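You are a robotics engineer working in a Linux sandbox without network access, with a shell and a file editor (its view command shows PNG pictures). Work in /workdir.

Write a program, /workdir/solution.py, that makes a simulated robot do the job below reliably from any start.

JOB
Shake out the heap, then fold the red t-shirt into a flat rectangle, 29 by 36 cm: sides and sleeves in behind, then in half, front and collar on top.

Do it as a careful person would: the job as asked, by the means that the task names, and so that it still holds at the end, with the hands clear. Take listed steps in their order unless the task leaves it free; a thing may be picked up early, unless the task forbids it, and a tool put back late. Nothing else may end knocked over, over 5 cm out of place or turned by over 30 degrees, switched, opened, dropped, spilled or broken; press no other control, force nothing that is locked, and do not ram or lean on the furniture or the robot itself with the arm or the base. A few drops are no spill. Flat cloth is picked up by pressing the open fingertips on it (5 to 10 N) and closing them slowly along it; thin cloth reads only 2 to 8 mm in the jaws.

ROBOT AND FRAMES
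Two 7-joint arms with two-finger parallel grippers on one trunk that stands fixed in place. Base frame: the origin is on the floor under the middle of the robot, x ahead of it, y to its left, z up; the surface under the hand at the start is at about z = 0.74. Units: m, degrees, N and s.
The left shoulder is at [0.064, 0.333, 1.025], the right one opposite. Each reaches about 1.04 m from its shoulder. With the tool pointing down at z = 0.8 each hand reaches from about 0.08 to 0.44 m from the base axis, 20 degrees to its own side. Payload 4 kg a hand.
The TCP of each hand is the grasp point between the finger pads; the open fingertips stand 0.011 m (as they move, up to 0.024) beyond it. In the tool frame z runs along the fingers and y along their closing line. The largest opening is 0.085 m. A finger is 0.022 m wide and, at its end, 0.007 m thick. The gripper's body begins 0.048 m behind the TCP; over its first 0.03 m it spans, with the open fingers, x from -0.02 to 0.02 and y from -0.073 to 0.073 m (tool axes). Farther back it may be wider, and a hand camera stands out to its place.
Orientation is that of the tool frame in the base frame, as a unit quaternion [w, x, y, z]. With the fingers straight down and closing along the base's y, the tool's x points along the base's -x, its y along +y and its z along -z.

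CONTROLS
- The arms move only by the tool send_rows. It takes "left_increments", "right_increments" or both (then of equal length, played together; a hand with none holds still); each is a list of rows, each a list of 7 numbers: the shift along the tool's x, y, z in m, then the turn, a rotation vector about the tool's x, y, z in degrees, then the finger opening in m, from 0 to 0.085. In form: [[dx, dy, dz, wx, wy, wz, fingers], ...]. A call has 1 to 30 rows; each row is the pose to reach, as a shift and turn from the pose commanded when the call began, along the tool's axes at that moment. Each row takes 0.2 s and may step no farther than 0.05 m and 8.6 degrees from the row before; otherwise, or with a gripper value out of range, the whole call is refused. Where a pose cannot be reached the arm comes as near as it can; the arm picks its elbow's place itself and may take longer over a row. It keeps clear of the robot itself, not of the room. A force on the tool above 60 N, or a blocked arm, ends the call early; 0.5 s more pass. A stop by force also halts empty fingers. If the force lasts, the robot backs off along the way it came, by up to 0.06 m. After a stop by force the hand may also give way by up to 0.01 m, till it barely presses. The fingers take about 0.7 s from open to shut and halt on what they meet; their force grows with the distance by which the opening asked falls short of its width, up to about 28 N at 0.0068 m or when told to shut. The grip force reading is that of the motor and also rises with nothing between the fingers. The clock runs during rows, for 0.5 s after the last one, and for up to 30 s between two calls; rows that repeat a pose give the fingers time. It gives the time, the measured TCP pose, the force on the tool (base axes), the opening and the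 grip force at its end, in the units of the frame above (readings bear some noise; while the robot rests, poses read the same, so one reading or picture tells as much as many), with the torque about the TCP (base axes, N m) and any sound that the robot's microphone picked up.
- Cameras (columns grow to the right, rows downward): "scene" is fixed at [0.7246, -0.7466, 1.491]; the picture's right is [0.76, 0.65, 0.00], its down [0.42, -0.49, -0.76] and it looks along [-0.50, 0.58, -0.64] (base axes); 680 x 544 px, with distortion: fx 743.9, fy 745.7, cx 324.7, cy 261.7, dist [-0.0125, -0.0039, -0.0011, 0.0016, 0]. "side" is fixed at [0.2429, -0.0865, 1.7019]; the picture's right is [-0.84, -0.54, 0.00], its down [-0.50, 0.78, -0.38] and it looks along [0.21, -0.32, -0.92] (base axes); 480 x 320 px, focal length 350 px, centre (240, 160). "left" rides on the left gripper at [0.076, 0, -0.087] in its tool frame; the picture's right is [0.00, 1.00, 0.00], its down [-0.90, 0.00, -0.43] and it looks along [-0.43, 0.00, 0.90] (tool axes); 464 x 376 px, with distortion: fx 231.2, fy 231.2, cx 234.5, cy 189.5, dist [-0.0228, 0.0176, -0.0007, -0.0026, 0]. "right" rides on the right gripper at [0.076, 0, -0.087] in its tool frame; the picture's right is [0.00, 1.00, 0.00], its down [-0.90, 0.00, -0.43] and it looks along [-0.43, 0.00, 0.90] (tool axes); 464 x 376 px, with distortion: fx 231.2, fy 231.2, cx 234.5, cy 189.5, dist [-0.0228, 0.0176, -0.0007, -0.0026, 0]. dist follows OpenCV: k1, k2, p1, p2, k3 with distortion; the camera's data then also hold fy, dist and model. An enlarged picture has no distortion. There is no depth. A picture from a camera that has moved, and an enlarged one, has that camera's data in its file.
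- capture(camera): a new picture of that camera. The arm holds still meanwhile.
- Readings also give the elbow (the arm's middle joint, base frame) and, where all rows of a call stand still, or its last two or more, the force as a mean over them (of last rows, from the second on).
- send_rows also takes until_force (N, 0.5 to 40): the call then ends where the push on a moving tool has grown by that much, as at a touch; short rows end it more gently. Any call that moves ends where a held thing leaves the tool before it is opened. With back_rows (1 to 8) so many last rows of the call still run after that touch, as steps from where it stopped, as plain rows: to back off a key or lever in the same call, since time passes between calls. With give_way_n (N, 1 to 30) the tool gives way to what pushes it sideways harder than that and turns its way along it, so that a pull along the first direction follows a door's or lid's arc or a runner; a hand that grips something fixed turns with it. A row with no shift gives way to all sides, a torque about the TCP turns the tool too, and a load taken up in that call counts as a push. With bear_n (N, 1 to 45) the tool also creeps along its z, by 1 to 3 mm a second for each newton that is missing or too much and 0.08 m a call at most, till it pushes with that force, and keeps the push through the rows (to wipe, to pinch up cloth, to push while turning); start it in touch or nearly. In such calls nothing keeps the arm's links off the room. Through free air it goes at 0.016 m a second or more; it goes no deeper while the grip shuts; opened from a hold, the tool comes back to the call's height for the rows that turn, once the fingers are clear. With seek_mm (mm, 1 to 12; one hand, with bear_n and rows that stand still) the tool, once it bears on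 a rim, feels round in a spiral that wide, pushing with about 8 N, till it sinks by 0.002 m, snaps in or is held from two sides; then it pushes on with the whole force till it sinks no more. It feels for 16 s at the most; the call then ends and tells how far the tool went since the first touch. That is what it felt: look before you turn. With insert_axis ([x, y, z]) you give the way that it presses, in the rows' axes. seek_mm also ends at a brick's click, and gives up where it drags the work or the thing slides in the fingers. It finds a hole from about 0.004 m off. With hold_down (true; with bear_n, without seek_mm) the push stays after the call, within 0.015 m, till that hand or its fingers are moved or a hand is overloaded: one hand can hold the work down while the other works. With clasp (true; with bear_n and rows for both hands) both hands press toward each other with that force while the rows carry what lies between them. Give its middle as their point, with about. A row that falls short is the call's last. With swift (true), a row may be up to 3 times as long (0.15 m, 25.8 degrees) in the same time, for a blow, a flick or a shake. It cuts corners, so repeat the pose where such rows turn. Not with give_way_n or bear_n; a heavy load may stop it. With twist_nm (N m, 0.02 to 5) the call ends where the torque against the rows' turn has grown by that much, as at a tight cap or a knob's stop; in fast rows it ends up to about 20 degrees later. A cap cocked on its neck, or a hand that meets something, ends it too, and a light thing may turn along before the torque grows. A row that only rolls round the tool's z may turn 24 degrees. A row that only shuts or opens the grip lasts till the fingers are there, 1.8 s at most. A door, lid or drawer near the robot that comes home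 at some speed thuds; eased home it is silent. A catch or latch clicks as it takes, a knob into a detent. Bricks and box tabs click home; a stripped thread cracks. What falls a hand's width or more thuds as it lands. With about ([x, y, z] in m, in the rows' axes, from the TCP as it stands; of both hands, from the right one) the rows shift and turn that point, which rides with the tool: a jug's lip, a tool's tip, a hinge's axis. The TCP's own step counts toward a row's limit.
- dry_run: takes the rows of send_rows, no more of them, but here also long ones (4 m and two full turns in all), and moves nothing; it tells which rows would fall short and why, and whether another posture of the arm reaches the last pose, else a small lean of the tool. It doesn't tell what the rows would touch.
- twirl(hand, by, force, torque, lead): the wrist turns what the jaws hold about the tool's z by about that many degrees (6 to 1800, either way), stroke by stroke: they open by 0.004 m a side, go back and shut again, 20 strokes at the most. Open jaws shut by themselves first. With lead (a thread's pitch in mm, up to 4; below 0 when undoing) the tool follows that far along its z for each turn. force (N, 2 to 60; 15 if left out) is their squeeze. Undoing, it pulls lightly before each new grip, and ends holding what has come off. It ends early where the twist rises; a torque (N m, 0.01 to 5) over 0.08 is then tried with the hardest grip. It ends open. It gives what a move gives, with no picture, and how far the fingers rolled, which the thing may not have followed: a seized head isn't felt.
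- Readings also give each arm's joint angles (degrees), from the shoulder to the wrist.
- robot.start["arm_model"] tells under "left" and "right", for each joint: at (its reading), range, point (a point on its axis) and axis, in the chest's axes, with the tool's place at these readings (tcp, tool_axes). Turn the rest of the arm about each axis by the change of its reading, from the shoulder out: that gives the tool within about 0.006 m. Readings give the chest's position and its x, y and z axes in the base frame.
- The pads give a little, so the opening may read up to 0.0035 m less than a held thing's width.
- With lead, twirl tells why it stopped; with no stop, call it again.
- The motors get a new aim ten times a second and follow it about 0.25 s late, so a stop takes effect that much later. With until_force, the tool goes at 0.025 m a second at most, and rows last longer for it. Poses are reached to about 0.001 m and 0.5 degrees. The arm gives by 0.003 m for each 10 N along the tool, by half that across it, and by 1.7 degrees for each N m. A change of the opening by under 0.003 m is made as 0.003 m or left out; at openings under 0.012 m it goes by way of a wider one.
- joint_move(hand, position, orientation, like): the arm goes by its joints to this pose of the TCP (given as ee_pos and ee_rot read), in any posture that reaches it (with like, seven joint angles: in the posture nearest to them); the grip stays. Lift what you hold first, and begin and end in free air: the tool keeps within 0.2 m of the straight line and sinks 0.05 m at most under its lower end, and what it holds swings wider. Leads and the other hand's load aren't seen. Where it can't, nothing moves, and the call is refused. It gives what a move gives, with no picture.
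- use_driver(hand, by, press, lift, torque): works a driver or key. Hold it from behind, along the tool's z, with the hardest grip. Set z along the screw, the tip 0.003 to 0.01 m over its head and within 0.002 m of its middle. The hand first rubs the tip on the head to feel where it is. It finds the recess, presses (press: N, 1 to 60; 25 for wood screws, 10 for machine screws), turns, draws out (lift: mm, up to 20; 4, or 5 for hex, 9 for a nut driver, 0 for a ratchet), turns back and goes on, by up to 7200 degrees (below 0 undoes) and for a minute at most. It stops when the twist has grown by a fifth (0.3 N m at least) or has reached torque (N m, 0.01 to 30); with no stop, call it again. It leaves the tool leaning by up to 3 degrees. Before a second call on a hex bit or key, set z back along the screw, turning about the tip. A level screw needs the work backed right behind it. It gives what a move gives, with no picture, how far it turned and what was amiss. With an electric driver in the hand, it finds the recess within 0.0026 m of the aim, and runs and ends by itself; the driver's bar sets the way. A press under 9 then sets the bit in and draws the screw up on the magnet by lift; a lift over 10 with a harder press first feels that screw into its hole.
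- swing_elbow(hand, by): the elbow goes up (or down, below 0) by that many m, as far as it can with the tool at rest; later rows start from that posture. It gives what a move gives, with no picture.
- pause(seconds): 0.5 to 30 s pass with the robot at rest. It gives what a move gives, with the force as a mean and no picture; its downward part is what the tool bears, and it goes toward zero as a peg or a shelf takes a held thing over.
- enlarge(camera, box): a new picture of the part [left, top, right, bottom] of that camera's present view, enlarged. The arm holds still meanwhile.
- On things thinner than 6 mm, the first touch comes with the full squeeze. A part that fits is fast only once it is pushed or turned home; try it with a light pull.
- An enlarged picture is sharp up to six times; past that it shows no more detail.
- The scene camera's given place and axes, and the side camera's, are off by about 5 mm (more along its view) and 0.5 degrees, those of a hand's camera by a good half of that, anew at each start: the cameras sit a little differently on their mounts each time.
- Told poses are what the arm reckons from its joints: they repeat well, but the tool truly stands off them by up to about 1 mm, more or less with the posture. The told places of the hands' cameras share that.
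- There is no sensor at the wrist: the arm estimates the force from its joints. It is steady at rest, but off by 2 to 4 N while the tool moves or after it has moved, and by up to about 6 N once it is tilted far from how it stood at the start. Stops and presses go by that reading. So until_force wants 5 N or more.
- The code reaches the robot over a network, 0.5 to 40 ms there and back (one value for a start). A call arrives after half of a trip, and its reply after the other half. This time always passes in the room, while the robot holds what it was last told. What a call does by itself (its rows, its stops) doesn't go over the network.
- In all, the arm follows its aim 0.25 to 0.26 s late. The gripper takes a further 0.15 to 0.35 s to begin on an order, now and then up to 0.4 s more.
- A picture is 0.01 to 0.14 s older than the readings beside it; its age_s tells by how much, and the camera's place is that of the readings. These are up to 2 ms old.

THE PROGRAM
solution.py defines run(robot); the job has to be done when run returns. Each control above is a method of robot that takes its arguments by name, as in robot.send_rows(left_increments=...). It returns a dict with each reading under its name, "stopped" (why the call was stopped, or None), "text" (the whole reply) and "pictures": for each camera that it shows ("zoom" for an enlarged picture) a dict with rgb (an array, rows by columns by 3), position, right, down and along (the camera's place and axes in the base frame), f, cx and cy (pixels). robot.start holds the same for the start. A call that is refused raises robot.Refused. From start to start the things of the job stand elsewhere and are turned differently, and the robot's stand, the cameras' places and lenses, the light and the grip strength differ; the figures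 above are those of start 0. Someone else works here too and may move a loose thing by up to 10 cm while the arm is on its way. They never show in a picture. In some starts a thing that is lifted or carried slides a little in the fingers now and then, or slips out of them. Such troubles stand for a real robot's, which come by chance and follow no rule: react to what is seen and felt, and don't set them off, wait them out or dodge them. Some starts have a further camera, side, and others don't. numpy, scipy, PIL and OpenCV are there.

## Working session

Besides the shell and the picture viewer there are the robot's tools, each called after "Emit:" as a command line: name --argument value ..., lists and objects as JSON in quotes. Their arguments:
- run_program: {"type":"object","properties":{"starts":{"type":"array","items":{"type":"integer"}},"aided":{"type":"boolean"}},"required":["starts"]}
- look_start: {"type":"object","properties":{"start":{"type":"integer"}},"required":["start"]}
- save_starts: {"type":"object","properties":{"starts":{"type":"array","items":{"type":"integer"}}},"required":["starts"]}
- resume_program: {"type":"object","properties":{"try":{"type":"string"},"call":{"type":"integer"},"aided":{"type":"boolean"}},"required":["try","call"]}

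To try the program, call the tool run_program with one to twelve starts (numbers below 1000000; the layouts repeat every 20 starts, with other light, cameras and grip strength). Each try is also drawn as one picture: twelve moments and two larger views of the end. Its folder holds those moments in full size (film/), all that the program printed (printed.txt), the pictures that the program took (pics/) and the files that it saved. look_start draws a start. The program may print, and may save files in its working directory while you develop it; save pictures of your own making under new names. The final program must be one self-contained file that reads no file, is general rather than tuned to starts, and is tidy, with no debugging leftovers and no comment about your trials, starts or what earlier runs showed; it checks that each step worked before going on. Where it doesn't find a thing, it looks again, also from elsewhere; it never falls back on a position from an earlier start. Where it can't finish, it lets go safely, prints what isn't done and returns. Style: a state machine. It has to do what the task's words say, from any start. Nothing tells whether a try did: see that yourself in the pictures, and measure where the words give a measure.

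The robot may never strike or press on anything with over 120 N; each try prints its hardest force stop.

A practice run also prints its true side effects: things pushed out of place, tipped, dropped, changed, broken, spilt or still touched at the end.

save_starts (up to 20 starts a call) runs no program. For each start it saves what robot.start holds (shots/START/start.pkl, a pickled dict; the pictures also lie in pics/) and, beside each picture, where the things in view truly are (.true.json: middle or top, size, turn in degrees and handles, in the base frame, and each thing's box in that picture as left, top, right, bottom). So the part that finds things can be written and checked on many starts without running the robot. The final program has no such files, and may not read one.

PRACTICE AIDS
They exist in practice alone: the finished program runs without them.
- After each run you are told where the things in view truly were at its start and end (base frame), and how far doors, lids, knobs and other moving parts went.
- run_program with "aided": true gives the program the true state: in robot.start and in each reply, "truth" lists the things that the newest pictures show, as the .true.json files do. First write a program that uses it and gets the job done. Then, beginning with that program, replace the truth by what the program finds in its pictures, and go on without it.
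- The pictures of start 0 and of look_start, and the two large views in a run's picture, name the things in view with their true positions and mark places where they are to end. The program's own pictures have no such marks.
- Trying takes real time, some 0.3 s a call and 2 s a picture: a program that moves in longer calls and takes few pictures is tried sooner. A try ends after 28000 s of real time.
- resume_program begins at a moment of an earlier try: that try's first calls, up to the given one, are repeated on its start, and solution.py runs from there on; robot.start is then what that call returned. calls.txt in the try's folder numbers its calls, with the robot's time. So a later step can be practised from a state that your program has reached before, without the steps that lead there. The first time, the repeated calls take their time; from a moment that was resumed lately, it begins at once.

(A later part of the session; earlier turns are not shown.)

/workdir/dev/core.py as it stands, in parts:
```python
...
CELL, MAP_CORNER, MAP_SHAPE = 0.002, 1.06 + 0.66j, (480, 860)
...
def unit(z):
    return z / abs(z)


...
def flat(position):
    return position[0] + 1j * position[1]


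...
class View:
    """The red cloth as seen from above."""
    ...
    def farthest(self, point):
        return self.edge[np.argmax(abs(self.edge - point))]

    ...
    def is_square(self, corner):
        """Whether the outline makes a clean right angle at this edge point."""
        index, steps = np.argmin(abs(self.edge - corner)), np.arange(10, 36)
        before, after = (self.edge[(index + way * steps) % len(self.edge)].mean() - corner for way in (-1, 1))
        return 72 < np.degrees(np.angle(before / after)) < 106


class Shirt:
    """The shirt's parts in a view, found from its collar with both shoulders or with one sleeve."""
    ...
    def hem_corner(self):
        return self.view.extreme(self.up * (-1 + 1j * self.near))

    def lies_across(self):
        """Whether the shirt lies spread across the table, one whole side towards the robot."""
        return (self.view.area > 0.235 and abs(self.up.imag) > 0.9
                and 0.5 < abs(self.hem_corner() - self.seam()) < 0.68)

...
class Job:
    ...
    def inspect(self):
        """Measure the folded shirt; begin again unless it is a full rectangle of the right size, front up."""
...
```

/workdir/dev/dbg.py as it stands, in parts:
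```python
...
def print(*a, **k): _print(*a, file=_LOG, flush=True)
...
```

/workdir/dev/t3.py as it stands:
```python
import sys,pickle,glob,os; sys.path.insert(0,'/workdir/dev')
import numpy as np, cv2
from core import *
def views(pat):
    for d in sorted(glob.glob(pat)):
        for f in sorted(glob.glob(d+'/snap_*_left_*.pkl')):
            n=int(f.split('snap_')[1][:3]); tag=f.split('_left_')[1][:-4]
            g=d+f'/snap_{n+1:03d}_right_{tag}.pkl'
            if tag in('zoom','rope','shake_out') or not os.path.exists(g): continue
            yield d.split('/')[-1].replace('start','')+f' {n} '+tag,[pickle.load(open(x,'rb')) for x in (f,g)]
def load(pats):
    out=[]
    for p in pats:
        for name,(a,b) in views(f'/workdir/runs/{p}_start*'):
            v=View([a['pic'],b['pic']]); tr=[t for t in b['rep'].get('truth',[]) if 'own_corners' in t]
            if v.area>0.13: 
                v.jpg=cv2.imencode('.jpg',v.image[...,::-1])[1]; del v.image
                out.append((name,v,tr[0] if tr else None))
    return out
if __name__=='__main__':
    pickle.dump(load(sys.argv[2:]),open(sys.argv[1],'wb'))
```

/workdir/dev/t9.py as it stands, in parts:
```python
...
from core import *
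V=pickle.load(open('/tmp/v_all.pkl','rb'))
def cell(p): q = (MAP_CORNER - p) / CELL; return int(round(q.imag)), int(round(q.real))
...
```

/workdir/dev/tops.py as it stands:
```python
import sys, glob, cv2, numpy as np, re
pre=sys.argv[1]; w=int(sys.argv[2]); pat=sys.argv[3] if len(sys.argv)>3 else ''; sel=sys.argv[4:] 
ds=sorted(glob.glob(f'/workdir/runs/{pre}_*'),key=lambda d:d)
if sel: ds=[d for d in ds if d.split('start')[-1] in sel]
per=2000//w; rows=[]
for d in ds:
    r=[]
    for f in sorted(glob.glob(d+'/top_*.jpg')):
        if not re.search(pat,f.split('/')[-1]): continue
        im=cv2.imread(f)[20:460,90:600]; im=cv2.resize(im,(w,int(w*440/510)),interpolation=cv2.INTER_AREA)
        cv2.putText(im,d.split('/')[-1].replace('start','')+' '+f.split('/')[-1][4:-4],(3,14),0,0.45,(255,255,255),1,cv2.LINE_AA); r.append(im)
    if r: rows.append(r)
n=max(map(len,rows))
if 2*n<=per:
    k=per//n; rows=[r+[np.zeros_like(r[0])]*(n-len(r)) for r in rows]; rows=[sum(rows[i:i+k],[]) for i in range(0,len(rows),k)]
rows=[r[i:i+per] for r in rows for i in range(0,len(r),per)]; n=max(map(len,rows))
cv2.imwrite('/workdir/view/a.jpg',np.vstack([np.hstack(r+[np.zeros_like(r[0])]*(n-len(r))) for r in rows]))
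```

View /workdir/view/a.jpg

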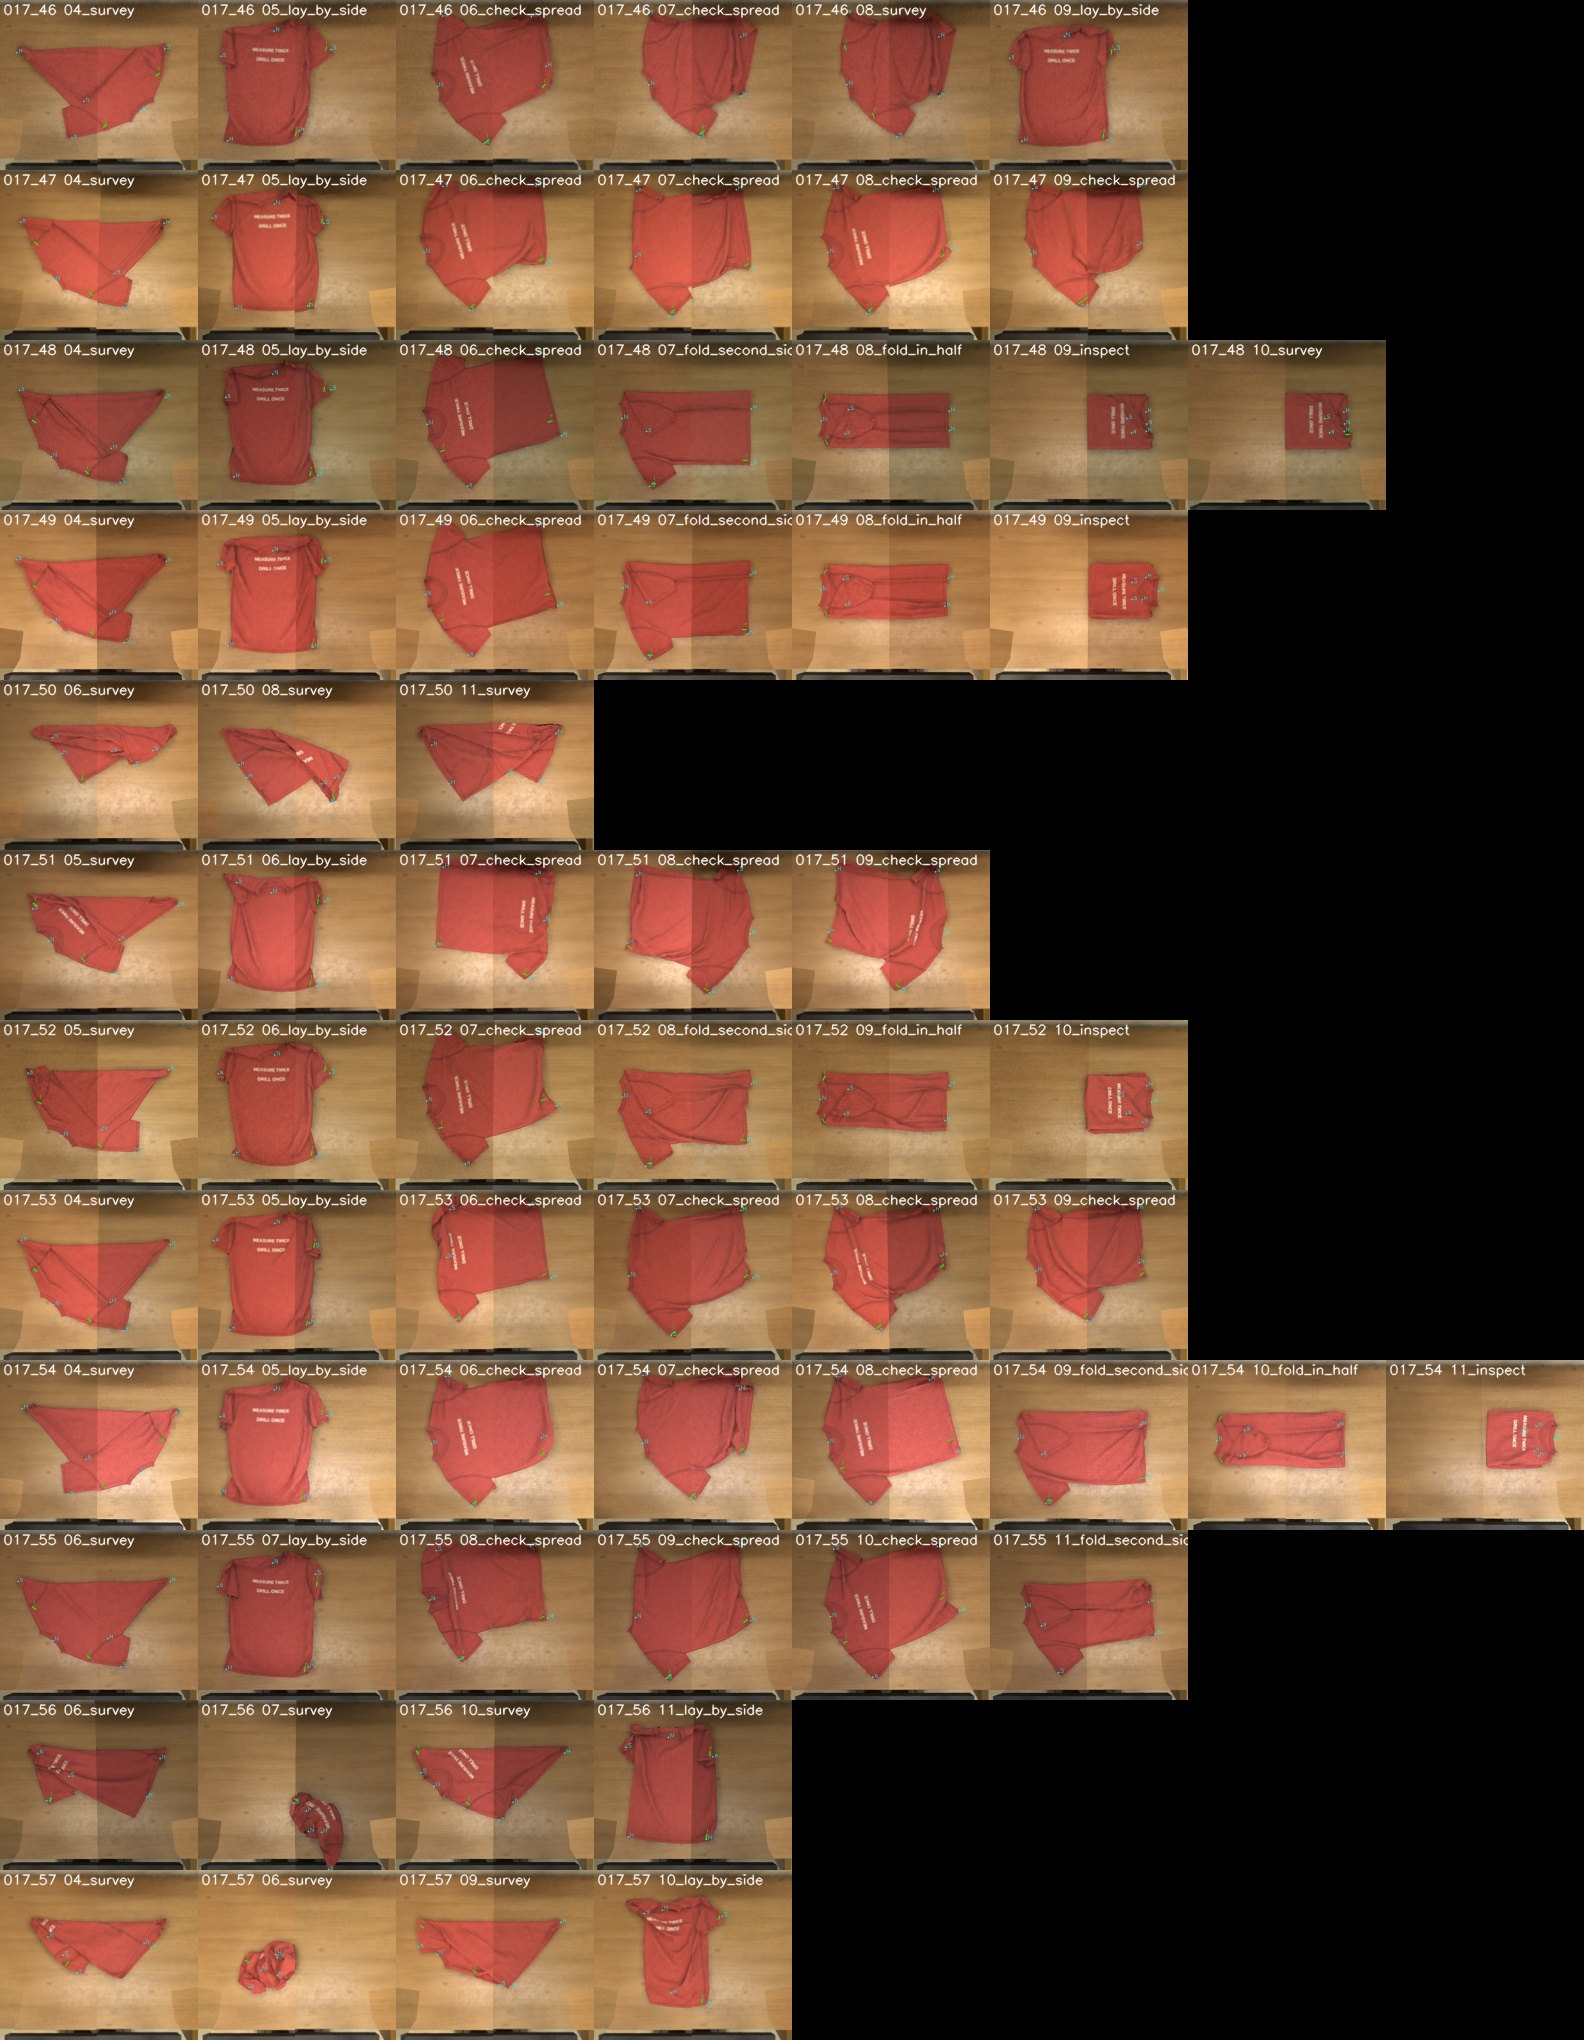

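```bash
cd /workdir; grep -h -A3 "^#75 " runs/017_start46/log.txt | cut -c1-330; grep -h -A2 "^#45 " runs/017_start57/log.txt | cut -c1-400;  grep -h -B1 -A1 "^#46 " runs/017_start49/log.txt | cut -c1-300; for s in 48 49 52 54; do grep -A3 "STATE inspect" runs/017_start$s/log.txt | grep -E "VIEW|TRUTH" | cut -c1-170; done
python dev/t3.py /tmp/v17.pkl 017
cat > dev/t12.py <<'E'
import pickle,sys; sys.path.insert(0,'/workdir/dev')
from core import *
V=pickle.load(open('/tmp/v_all.pkl','rb'))
def cell(p): q = (MAP_CORNER - p) / CELL; return int(round(q.imag)), int(round(q.real))
T=[]
for n,v,t in V:
    if 'survey' in n and v.area>0.262 and n[:3]>='012':
        s=Shirt(v)
        if s.found and s.lies_across():
            c=s.hem_corner(); im=cv2.imdecode(v.jpg,1); u,w=cell(c+0.07+0.05*s.up)
            if t:
                for k in t['own_corners'][:2]: cv2.circle(im,cell(k[0]+1j*k[1]),2,(255,255,0),-1)
            im=cv2.resize(cv2.getRectSubPix(im,(110,110),(u,w)),(198,198),interpolation=cv2.INTER_CUBIC)
            im=np.clip((im.astype(float)-im.mean((0,1)))*1.6+im.mean((0,1))*1.2,0,255).astype(np.uint8)
            cv2.putText(im,n[:9]+(' ok' if v.is_square(c) else ' NO'),(2,12),0,0.45,(255,255,255),1,cv2.LINE_AA); T.append(im)
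while len(T)%10: T.append(T[0]*0)
A=np.vstack([np.hstack(T[i:i+10]) for i in range(0,len(T),10)])
import glob
B=[]
for f in sorted(glob.glob('/workdir/runs/017*/top_*inspect.jpg')):
    im=cv2.imread(f); g=im.astype(int); ys,xs=np.nonzero((g[...,2]-2*g[...,1]+g[...,0])>0.14*(g.sum(2)+25)); B.append(cv2.resize(cv2.getRectSubPix(im,(240,195),(int(np.median(xs)),int(np.median(ys)))),(495,400),interpolation=cv2.INTER_CUBIC))
cv2.imwrite('/workdir/view/a.jpg',np.vstack([A,np.hstack(B)]))
E
python dev/t12.py
```

```text
#75 pinch/se11 3.0s r3 t190.4 |l [ 0.34  -0.014  0.997] F[0,0,2] o45.3 q[42,13,-11,102,4,52,-14] |r [ 0.35  -0.114  1.001] F[1,-3,-2] o44.7 q[65,3,40,115,-16,54,85]
   STOP stopped in row 8 (left hand): the arm was blocked (hand on the other arm); the commanded pose is now the measu
   TEXT left hand out of reach, approached as far as the arm can: row 7 (row 7: the arm would meet the other arm; short by 0.013 m and 1.0 degrees)
   TEXT right hand out of reach, approached as far as the arm can: row 7 (row 7: the arm would meet the other arm; short by 0.012 m and 3.0 degrees)
#45 shake_and_trail/se12 4.4s r45 t123.0 |l [0.25 0.68 1.2 ] F[1,-1,-1] o85.1 q[-24,-4,34,85,4,78,-3] |r [0.457 0.13  1.58 ] F[-1,-3,1] o2.5 q[175,-17,92,48,48,52,-21]
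   TEXT right hand out of reach, approached as far as the arm can: row 12 (row 12: joint 1 at its end (1 is at the shoulder); short by 0.063 m and 9.0 degrees)
STATE recover
#45 pinch/se12 3.9s r9 t119.6 |l [ 0.745 -0.157  0.769] F[1,-1,1] o45.6 q[35,76,-23,35,48,49,-54] |r [ 0.321 -0.107  0.77 ] F[0,1,0] o45.1 q[43,34,3,126,-5,20,-42]
#46 pinch/se4 2.3s r27 t121.9 |l [ 0.75  -0.158  0.77 ] F[2,0,0] o3.2 q[35,76,-23,34,47,49,-54] |r [ 0.321 -0.105  0.766] F[1,1,3] o4.0 q[43,34,3,126,-5,19,-42]
   STOP stopped in row 4 (left hand): the held thing left the tool; the commanded pose is now the measured one
   TRUTH [[0.649, -0.321, 0.747], [0.549, -0.324, 0.752], [0.615, -0.223, 0.745], [0.54, -0.247, 0.757]] neck [0.586, -0.325, 0.753] open 0.28 top 0.785
   TRUTH [[0.671, -0.321, 0.746], [0.556, -0.303, 0.751], [0.646, -0.25, 0.745], [0.558, -0.252, 0.758]] neck [0.603, -0.389, 0.742] open 0.29 top 0.787
   TRUTH [[0.681, -0.328, 0.742], [0.492, -0.305, 0.749], [0.627, -0.182, 0.745], [0.537, -0.222, 0.752]] neck [0.596, -0.351, 0.742] open 0.3 top 0.796
   TRUTH [[0.68, -0.291, 0.759], [0.524, -0.303, 0.754], [0.644, -0.222, 0.748], [0.552, -0.283, 0.757]] neck [0.615, -0.385, 0.742] open 0.3 top 0.788
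   VIEW 11 call 113 area 0.102 rect [0.304 0.367] fill 0.92 collar 1.38 up -172 face True hem False
```

View /workdir/view/a.jpg

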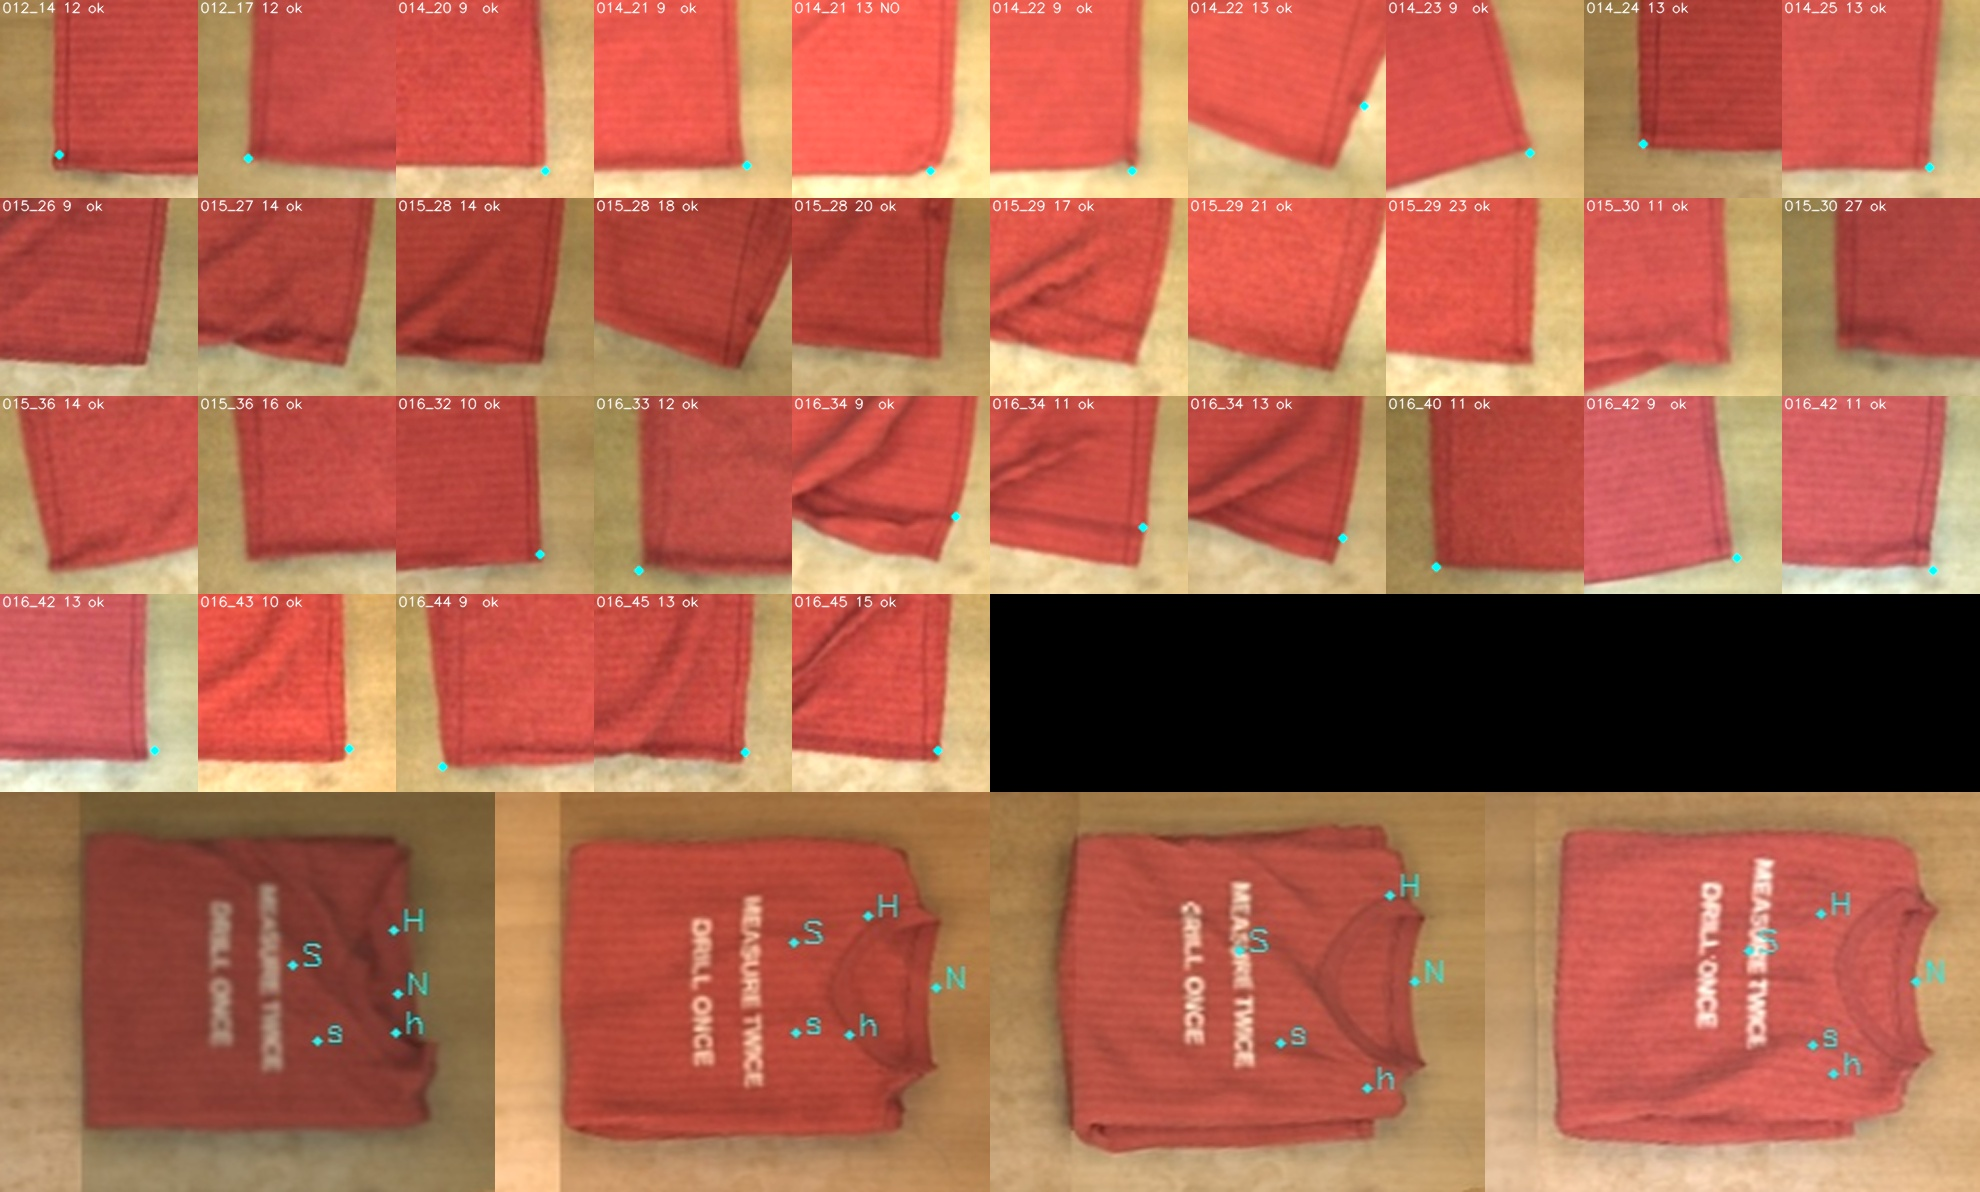

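```bash
cd /workdir; python dev/tops.py 017 280 '_(survey|shake)' 50 51 55 56 57; grep -E "^#4[0-8] " runs/017_start57/log.txt | cut -c1-200; tail -2 runs/017_start52/log.txt | cut -c1-200;  grep -E "shirt" runs/017_start*/log.txt
```

```text
#41 pinch/se9 3.8s r43 t112.7 |r [ 0.467 -0.216  0.77 ] F[0,-2,1] o45.1 q[156,-56,120,112,63,53,30]
#42 pinch/se4 3.3s r39 t116.0 |r [ 0.469 -0.214  0.766] F[0,-1,6] o2.5 q[157,-56,121,112,64,52,28]
#43 release/se1 1.1s r15 t117.1 |l [0.467 0.432 0.802] F[0,-2,0] o34.7 q[-8,35,9,111,-9,35,9]
#44 release/se4 1.5s r16 t118.6 |l [0.467 0.432 0.863] F[0,0,0] o34.7 q[-6,28,11,108,-7,45,7]
#45 shake_and_trail/se12 4.4s r45 t123.0 |l [0.25 0.68 1.2 ] F[1,-1,-1] o85.1 q[-24,-4,34,85,4,78,-3] |r [0.457 0.13  1.58 ] F[-1,-3,1] o2.5 q[175,-17,92,48,48,52,-21]
#46 put_down/se9 2.6s r33 t125.6 |l [0.25 0.68 1.2 ] F[2,0,1] o85.1 q[-24,-4,34,85,4,78,-3] |r [0.55  0.03  1.006] F[0,0,1] o2.5 q[175,-56,90,80,68,79,-42]
#47 release/se1 1.3s r13 t126.9 |l [0.25  0.68  1.199] F[2,0,1] o34.7 q[-23,-4,34,85,5,78,-4] |r [0.551 0.03  1.006] F[0,-1,0] o35.6 q[175,-56,91,80,68,79,-42]
#48 release/se4 1.3s r11 t128.2 |l [0.251 0.679 1.23 ] F[2,1,-2] o34.7 q[-24,-4,35,79,4,84,-3] |r [0.552 0.027 1.012] F[0,-1,0] o35.6 q[175,-53,94,80,64,76,-40]
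   VIEW 10 call 97 area 0.100 rect [0.307 0.352] fill 0.92 collar 1.04 up -92 face True hem False
The shirt is shaken out and folded to 30.7 by 35.2 cm.
runs/017_start46/log.txt:Not done: the shirt could not be spread and folded.
runs/017_start47/log.txt:Not done: the shirt could not be spread and folded.
runs/017_start48/log.txt:Not done: the shirt could not be spread and folded.
runs/017_start49/log.txt:The shirt is shaken out and folded to 29.2 by 36.5 cm.
runs/017_start50/log.txt:Not done: the shirt could not be spread and folded.
runs/017_start51/log.txt:Not done: the shirt could not be spread and folded.
runs/017_start52/log.txt:The shirt is shaken out and folded to 30.7 by 35.2 cm.
runs/017_start53/log.txt:Not done: the shirt could not be spread and folded.
runs/017_start54/log.txt:The shirt is shaken out and folded to 30.4 by 36.7 cm.
runs/017_start55/log.txt:Not done: the shirt could not be spread and folded.
runs/017_start56/log.txt:Not done: the shirt could not be spread and folded.
runs/017_start57/log.txt:Not done: the shirt could not be spread and folded.
```

View /workdir/view/a.jpg

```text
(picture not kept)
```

```bash
cd /workdir; grep -E "^#3[0-9] |^#40 " runs/017_start57/log.txt | cut -c1-200 | sed 's/F\[[^]]*\]//g'
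cat > dev/t13.py <<'E'
import pickle,sys,glob; sys.path.insert(0,'/workdir/dev')
from core import *
def cell(p): q = (MAP_CORNER - p) / CELL; return int(round(q.imag)), int(round(q.real))
R=[]
for f in sorted(glob.glob('/workdir/runs/01[0-7]_*/snap_*_shake_out.pkl')):
    a=pickle.load(open(f,'rb')); v=View([a['pic']]); h='right' if '_left_' in f else 'left'
    if v.area<0.02: continue
    held=flat(np.array(a['rep'][h+'_ee_pos'])); tr=[t for t in a['rep'].get('truth',[]) if 'own_corners' in t]
    v.jpg=cv2.imencode('.jpg',v.image[...,::-1])[1]; del v.image
    R.append((f.split('/')[-2].replace('start','')+' '+f.split('snap_')[1][1:3],v,held,tr[0] if tr else None))
pickle.dump(R,open('/tmp/ropes.pkl','wb'))
rows=[]
for n,v,held,t in R:
    if not t: continue
    tip=v.farthest(held); P=dict(zip('HHSSN',[0]*5)); pts=[c[0]+1j*c[1] for c in t['own_corners']+[t['neck']]]
    def name(p):
        d=abs(np.array(pts)-p); i=d.argmin(); return 'HHSSN'[i]+'%02d'%(d[i]*100)
    rows.append((abs(tip-held),name(held),name(tip)))
print(' | '.join('%.3f %s %s'%r for r in sorted(rows) if r[0]>0.58))
E
python dev/t13.py
```

```text
#30 release/se4 1.4s r13 t81.5 |l [0.752 0.315 0.841]  o34.7 q[-5,67,-26,33,24,82,81] |r [ 0.751 -0.358  0.84 ]  o35.6 q[7,67,37,36,-34,84,-76]
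#31 withdraw/se10 4.0s r10 t85.5 |l [0.36  0.145 1.381]  o85.1 q[-45,-9,-67,51,-1,103,-16] |r [ 0.36  -0.176  1.378]  o85.1 q[78,-7,26,56,24,106,-31]
#32 withdraw/jo0 3.8s r3 t89.3 |l [0.36 0.14 1.38]  o85.1 q[-2,-2,-46,51,16,105,-28]
#35 pinch/se10 2.7s r5 t92.0 |l [0.539 0.135 0.771]  o45.1 q[5,51,-29,90,31,47,-10] |r [ 0.248 -0.679  1.198]  o85.1 q[56,-40,54,86,52,103,-49]
#36 pinch/se4 6.1s r77 t98.1 |l [0.539 0.133 0.767]  o5.3 q[5,51,-28,91,31,46,-10]
#37 shake_and_trail/se12 3.1s r42 t101.2 |l [ 0.452 -0.162  1.634]  o5.3 q[27,14,-46,38,32,43,-13] |r [ 0.251 -0.68   1.2  ]  o85.1 q[55,-38,56,85,50,101,-46]
#38 shake/se6 2.9s r30 t104.1 |l [ 0.452 -0.161  1.634]  o5.3 q[37,12,-24,40,17,40,-7]
#39 shake_and_trail/se17 4.8s r65 t108.9 |l [0.467 0.433 0.801]  o4.8 q[-8,35,9,111,-9,35,9] |r [ 0.329 -0.251  1.298]  o85.1 q[69,-24,16,83,27,96,-36]Traceback (most recent call last):
  File "/workdir/dev/t13.py", line 8, in <module>
    held=flat(np.array(a['rep'][h+'_ee_pos'])); tr=[t for t in a['rep'].get('truth',[]) if 'own_corners' in t]
                       ~~~~~~~~^^^^^^^^^^^^^
KeyError: 'left_ee_pos'
```

```bash
cd /workdir; sed -i "s/held=flat(np.array(a\['rep'\]\[h+'_ee_pos'\]))/held=0.467+(0.432j if h=='left' else -0.6j)/" dev/t13.py; python dev/t13.py
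python - <<'E'
import re,glob,numpy as np
Q={'l':[],'r':[]}; W={'l':[],'r':[]}; J=[]
for f in glob.glob('/workdir/runs/01[5-7]_*/log.txt'):
    for l in open(f):
        if 'withdraw/se' in l:
            for h,q in re.findall(r'\|([lr]) .*?q(\[[^\]]*\])',l): Q[h].append(eval(q))
        if 'shake_and_trail/se' in l:
            for h,p,q in re.findall(r'\|([lr]) \[([^\]]*)\].*?q(\[[^\]]*\])',l):
                if abs(float(p.split()[2])-1.3)<0.01: W[h].append(eval(q))
        if 'withdraw/jo' in l: J.append(float(l.split()[2][:-1]))
for h in 'lr':
    for n,A in (('look',Q),('watch',W)):
        q=np.array(A[h]); print(h,n,len(q),'j1',np.percentile(q[:,0],[0,5,25,50,75,90,95,100]).astype(int),'j3',np.percentile(q[:,2],[0,5,25,50,75,90,95,100]).astype(int))
print(len(J),np.mean(J))
E
```

```text
0.583 H09 S00 | 0.589 H03 S10 | 0.590 S02 H14 | 0.593 H11 S07 | 0.593 H06 S04 | 0.595 H01 N01 | 0.599 N02 H08 | 0.603 S01 H03 | 0.605 N04 H00 | 0.610 H06 S00 | 0.614 H00 N06 | 0.616 H11 N04 | 0.619 S01 S05 | 0.622 H11 N06 | 0.626 N00 H01 | 0.626 H09 N04 | 0.633 S06 H03 | 0.636 S06 H04 | 0.637 N07 H01 | 0.641 S05 H00 | 0.647 H02 S04 | 0.648 H06 N09 | 0.649 N03 H11 | 0.649 N03 H01 | 0.651 S11 H02 | 0.652 H17 N03 | 0.654 H17 N05 | 0.659 H00 N07 | 0.659 N02 H02 | 0.660 N03 H02 | 0.662 N02 H00 | 0.667 N02 H14 | 0.667 N05 H09 | 0.667 H07 N04 | 0.668 H12 N07 | 0.669 H01 N06 | 0.669 S04 H00 | 0.670 S02 H04 | 0.674 N05 H01 | 0.675 S00 H00 | 0.675 S03 H00 | 0.678 N13 H00 | 0.679 S01 S02 | 0.680 H01 N04 | 0.682 S01 H00 | 0.684 N07 H00 | 0.685 N03 H00 | 0.686 H02 S01 | 0.688 S02 H00 | 0.689 N04 H01 | 0.693 N07 H07 | 0.693 N10 H08 | 0.694 H01 S00 | 0.695 S02 H02 | 0.695 N07 H02 | 0.697 H00 S00 | 0.700 H11 N00 | 0.701 H00 S01 | 0.702 H09 N04 | 0.702 N00 H03 | 0.702 H02 S01 | 0.704 H01 S02 |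 0.704 S14 H00 | 0.705 S01 H00 | 0.705 H01 S00 | 0.706 H00 S00 | 0.706 N07 H09 | 0.707 H07 S06 | 0.707 S02 H01 | 0.708 S00 H00 | 0.708 H02 S02 | 0.709 H01 S01 | 0.710 H00 S00 | 0.712 H00 S00 | 0.713 S01 H01 | 0.715 S01 H01 | 0.715 H15 N02 | 0.716 S00 H00 | 0.716 H01 S01 | 0.716 S01 H01 | 0.717 S01 H00 | 0.717 S01 H00 | 0.717 S00 H01 | 0.719 H02 S01 | 0.719 H01 S01 | 0.719 H02 N04 | 0.719 S00 H01 | 0.719 H02 N08 | 0.719 H02 N05 | 0.719 S02 H01 | 0.720 H01 S01 | 0.721 S01 H04 | 0.722 S02 H00 | 0.723 H03 N11 | 0.724 S00 H00 | 0.724 H01 S07 | 0.724 H18 N10 | 0.725 H02 S00 | 0.725 H03 S05 | 0.726 N16 H01 | 0.726 H02 S09 | 0.726 S04 H01 | 0.728 S01 H02 | 0.729 H01 S00 | 0.729 S00 H00 | 0.731 H01 N07 | 0.732 S01 H00 | 0.732 S02 H01 | 0.733 S02 H00 | 0.733 S02 H00 | 0.733 S01 H00 | 0.734 H00 S00 | 0.734 H03 S01 | 0.735 S01 H00 | 0.736 S00 H01 | 0.740 S00 H01 | 0.742 H03 S00 | 0.742 S01 H00 | 0.744 S01 H01 | 0.745 H02 S01 | 0.747 S00 H00 | 0.748 H02 N10 | 0.748 H02 S02 | 0.758 H01 S01 | 0.758 H01 S01 | 0.760 H01 S01 | 0.760 H03 S02 | 0.763 H02 S01 | 0.763 H01 S01 | 0.765 H02 S01 | 0.775 H02 S00
l look 247 j1 [-59 -22  17  34  62  68  81 122] j3 [-103  -62  -29  -13   11   18   27  124]
l watch 59 j1 [-32  -4   0   2  14  37  51 109] j3 [-40 -31 -30 -29 -22  -8   0 152]
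r look 247 j1 [-105  -35   -7   22   61   83  105  145] j3 [-150  -50  -35  -14   14   29   42  146]
r watch 69 j1 [-30   1   2   2  16  30  52  69] j3 [-20 -10 -10  -9  -4   2  11  16]
45 5.517777777777778
```

```bash
cd /workdir; cat > dev/t14.py <<'E'
import pickle,sys,glob; sys.path.insert(0,'/workdir/dev')
from core import *
def cell(p): q = (MAP_CORNER - p) / CELL; return int(round(q.imag)), int(round(q.real))
T=[]
for n,v,held,t in pickle.load(open('/tmp/ropes.pkl','rb')):
    tip=v.farthest(held); L=abs(tip-held)
    if not 0.56<L<0.705 or n[:3]<'014': continue
    e=v.edge; a,b=np.roll(e,12),np.roll(e,-12); bulge=-((e-a)/unit(b-a)).imag
    ok=(abs(e-held)>0.22)&(abs(e-held)<L-0.14); i=np.argmax(bulge*ok)
    im=cv2.imdecode(v.jpg,1); cv2.circle(im,cell(e[i]),7,(0,255,0) if bulge[i]>0.015 else (0,0,0),2)
    if t:
        for k in t['own_corners'][2:]: cv2.circle(im,cell(k[0]+1j*k[1]),4,(255,255,0),-1)
    u=cell(held)[0]; im=im[190:390,u-20:u+380] if held.imag>0 else im[190:390,u-380:u+20]
    im=cv2.resize(im,(240,120),interpolation=cv2.INTER_AREA); cv2.putText(im,n+' %.3f b%.0f'%(L,bulge[i]*1000),(2,12),0,0.45,(255,255,255),1,cv2.LINE_AA); T.append(im)
while len(T)%8: T.append(T[0]*0)
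cv2.imwrite('/workdir/view/a.jpg',np.vstack([np.hstack(T[i:i+8]) for i in range(0,len(T),8)]))
E
python dev/t14.py
```

```text
(no output)
```

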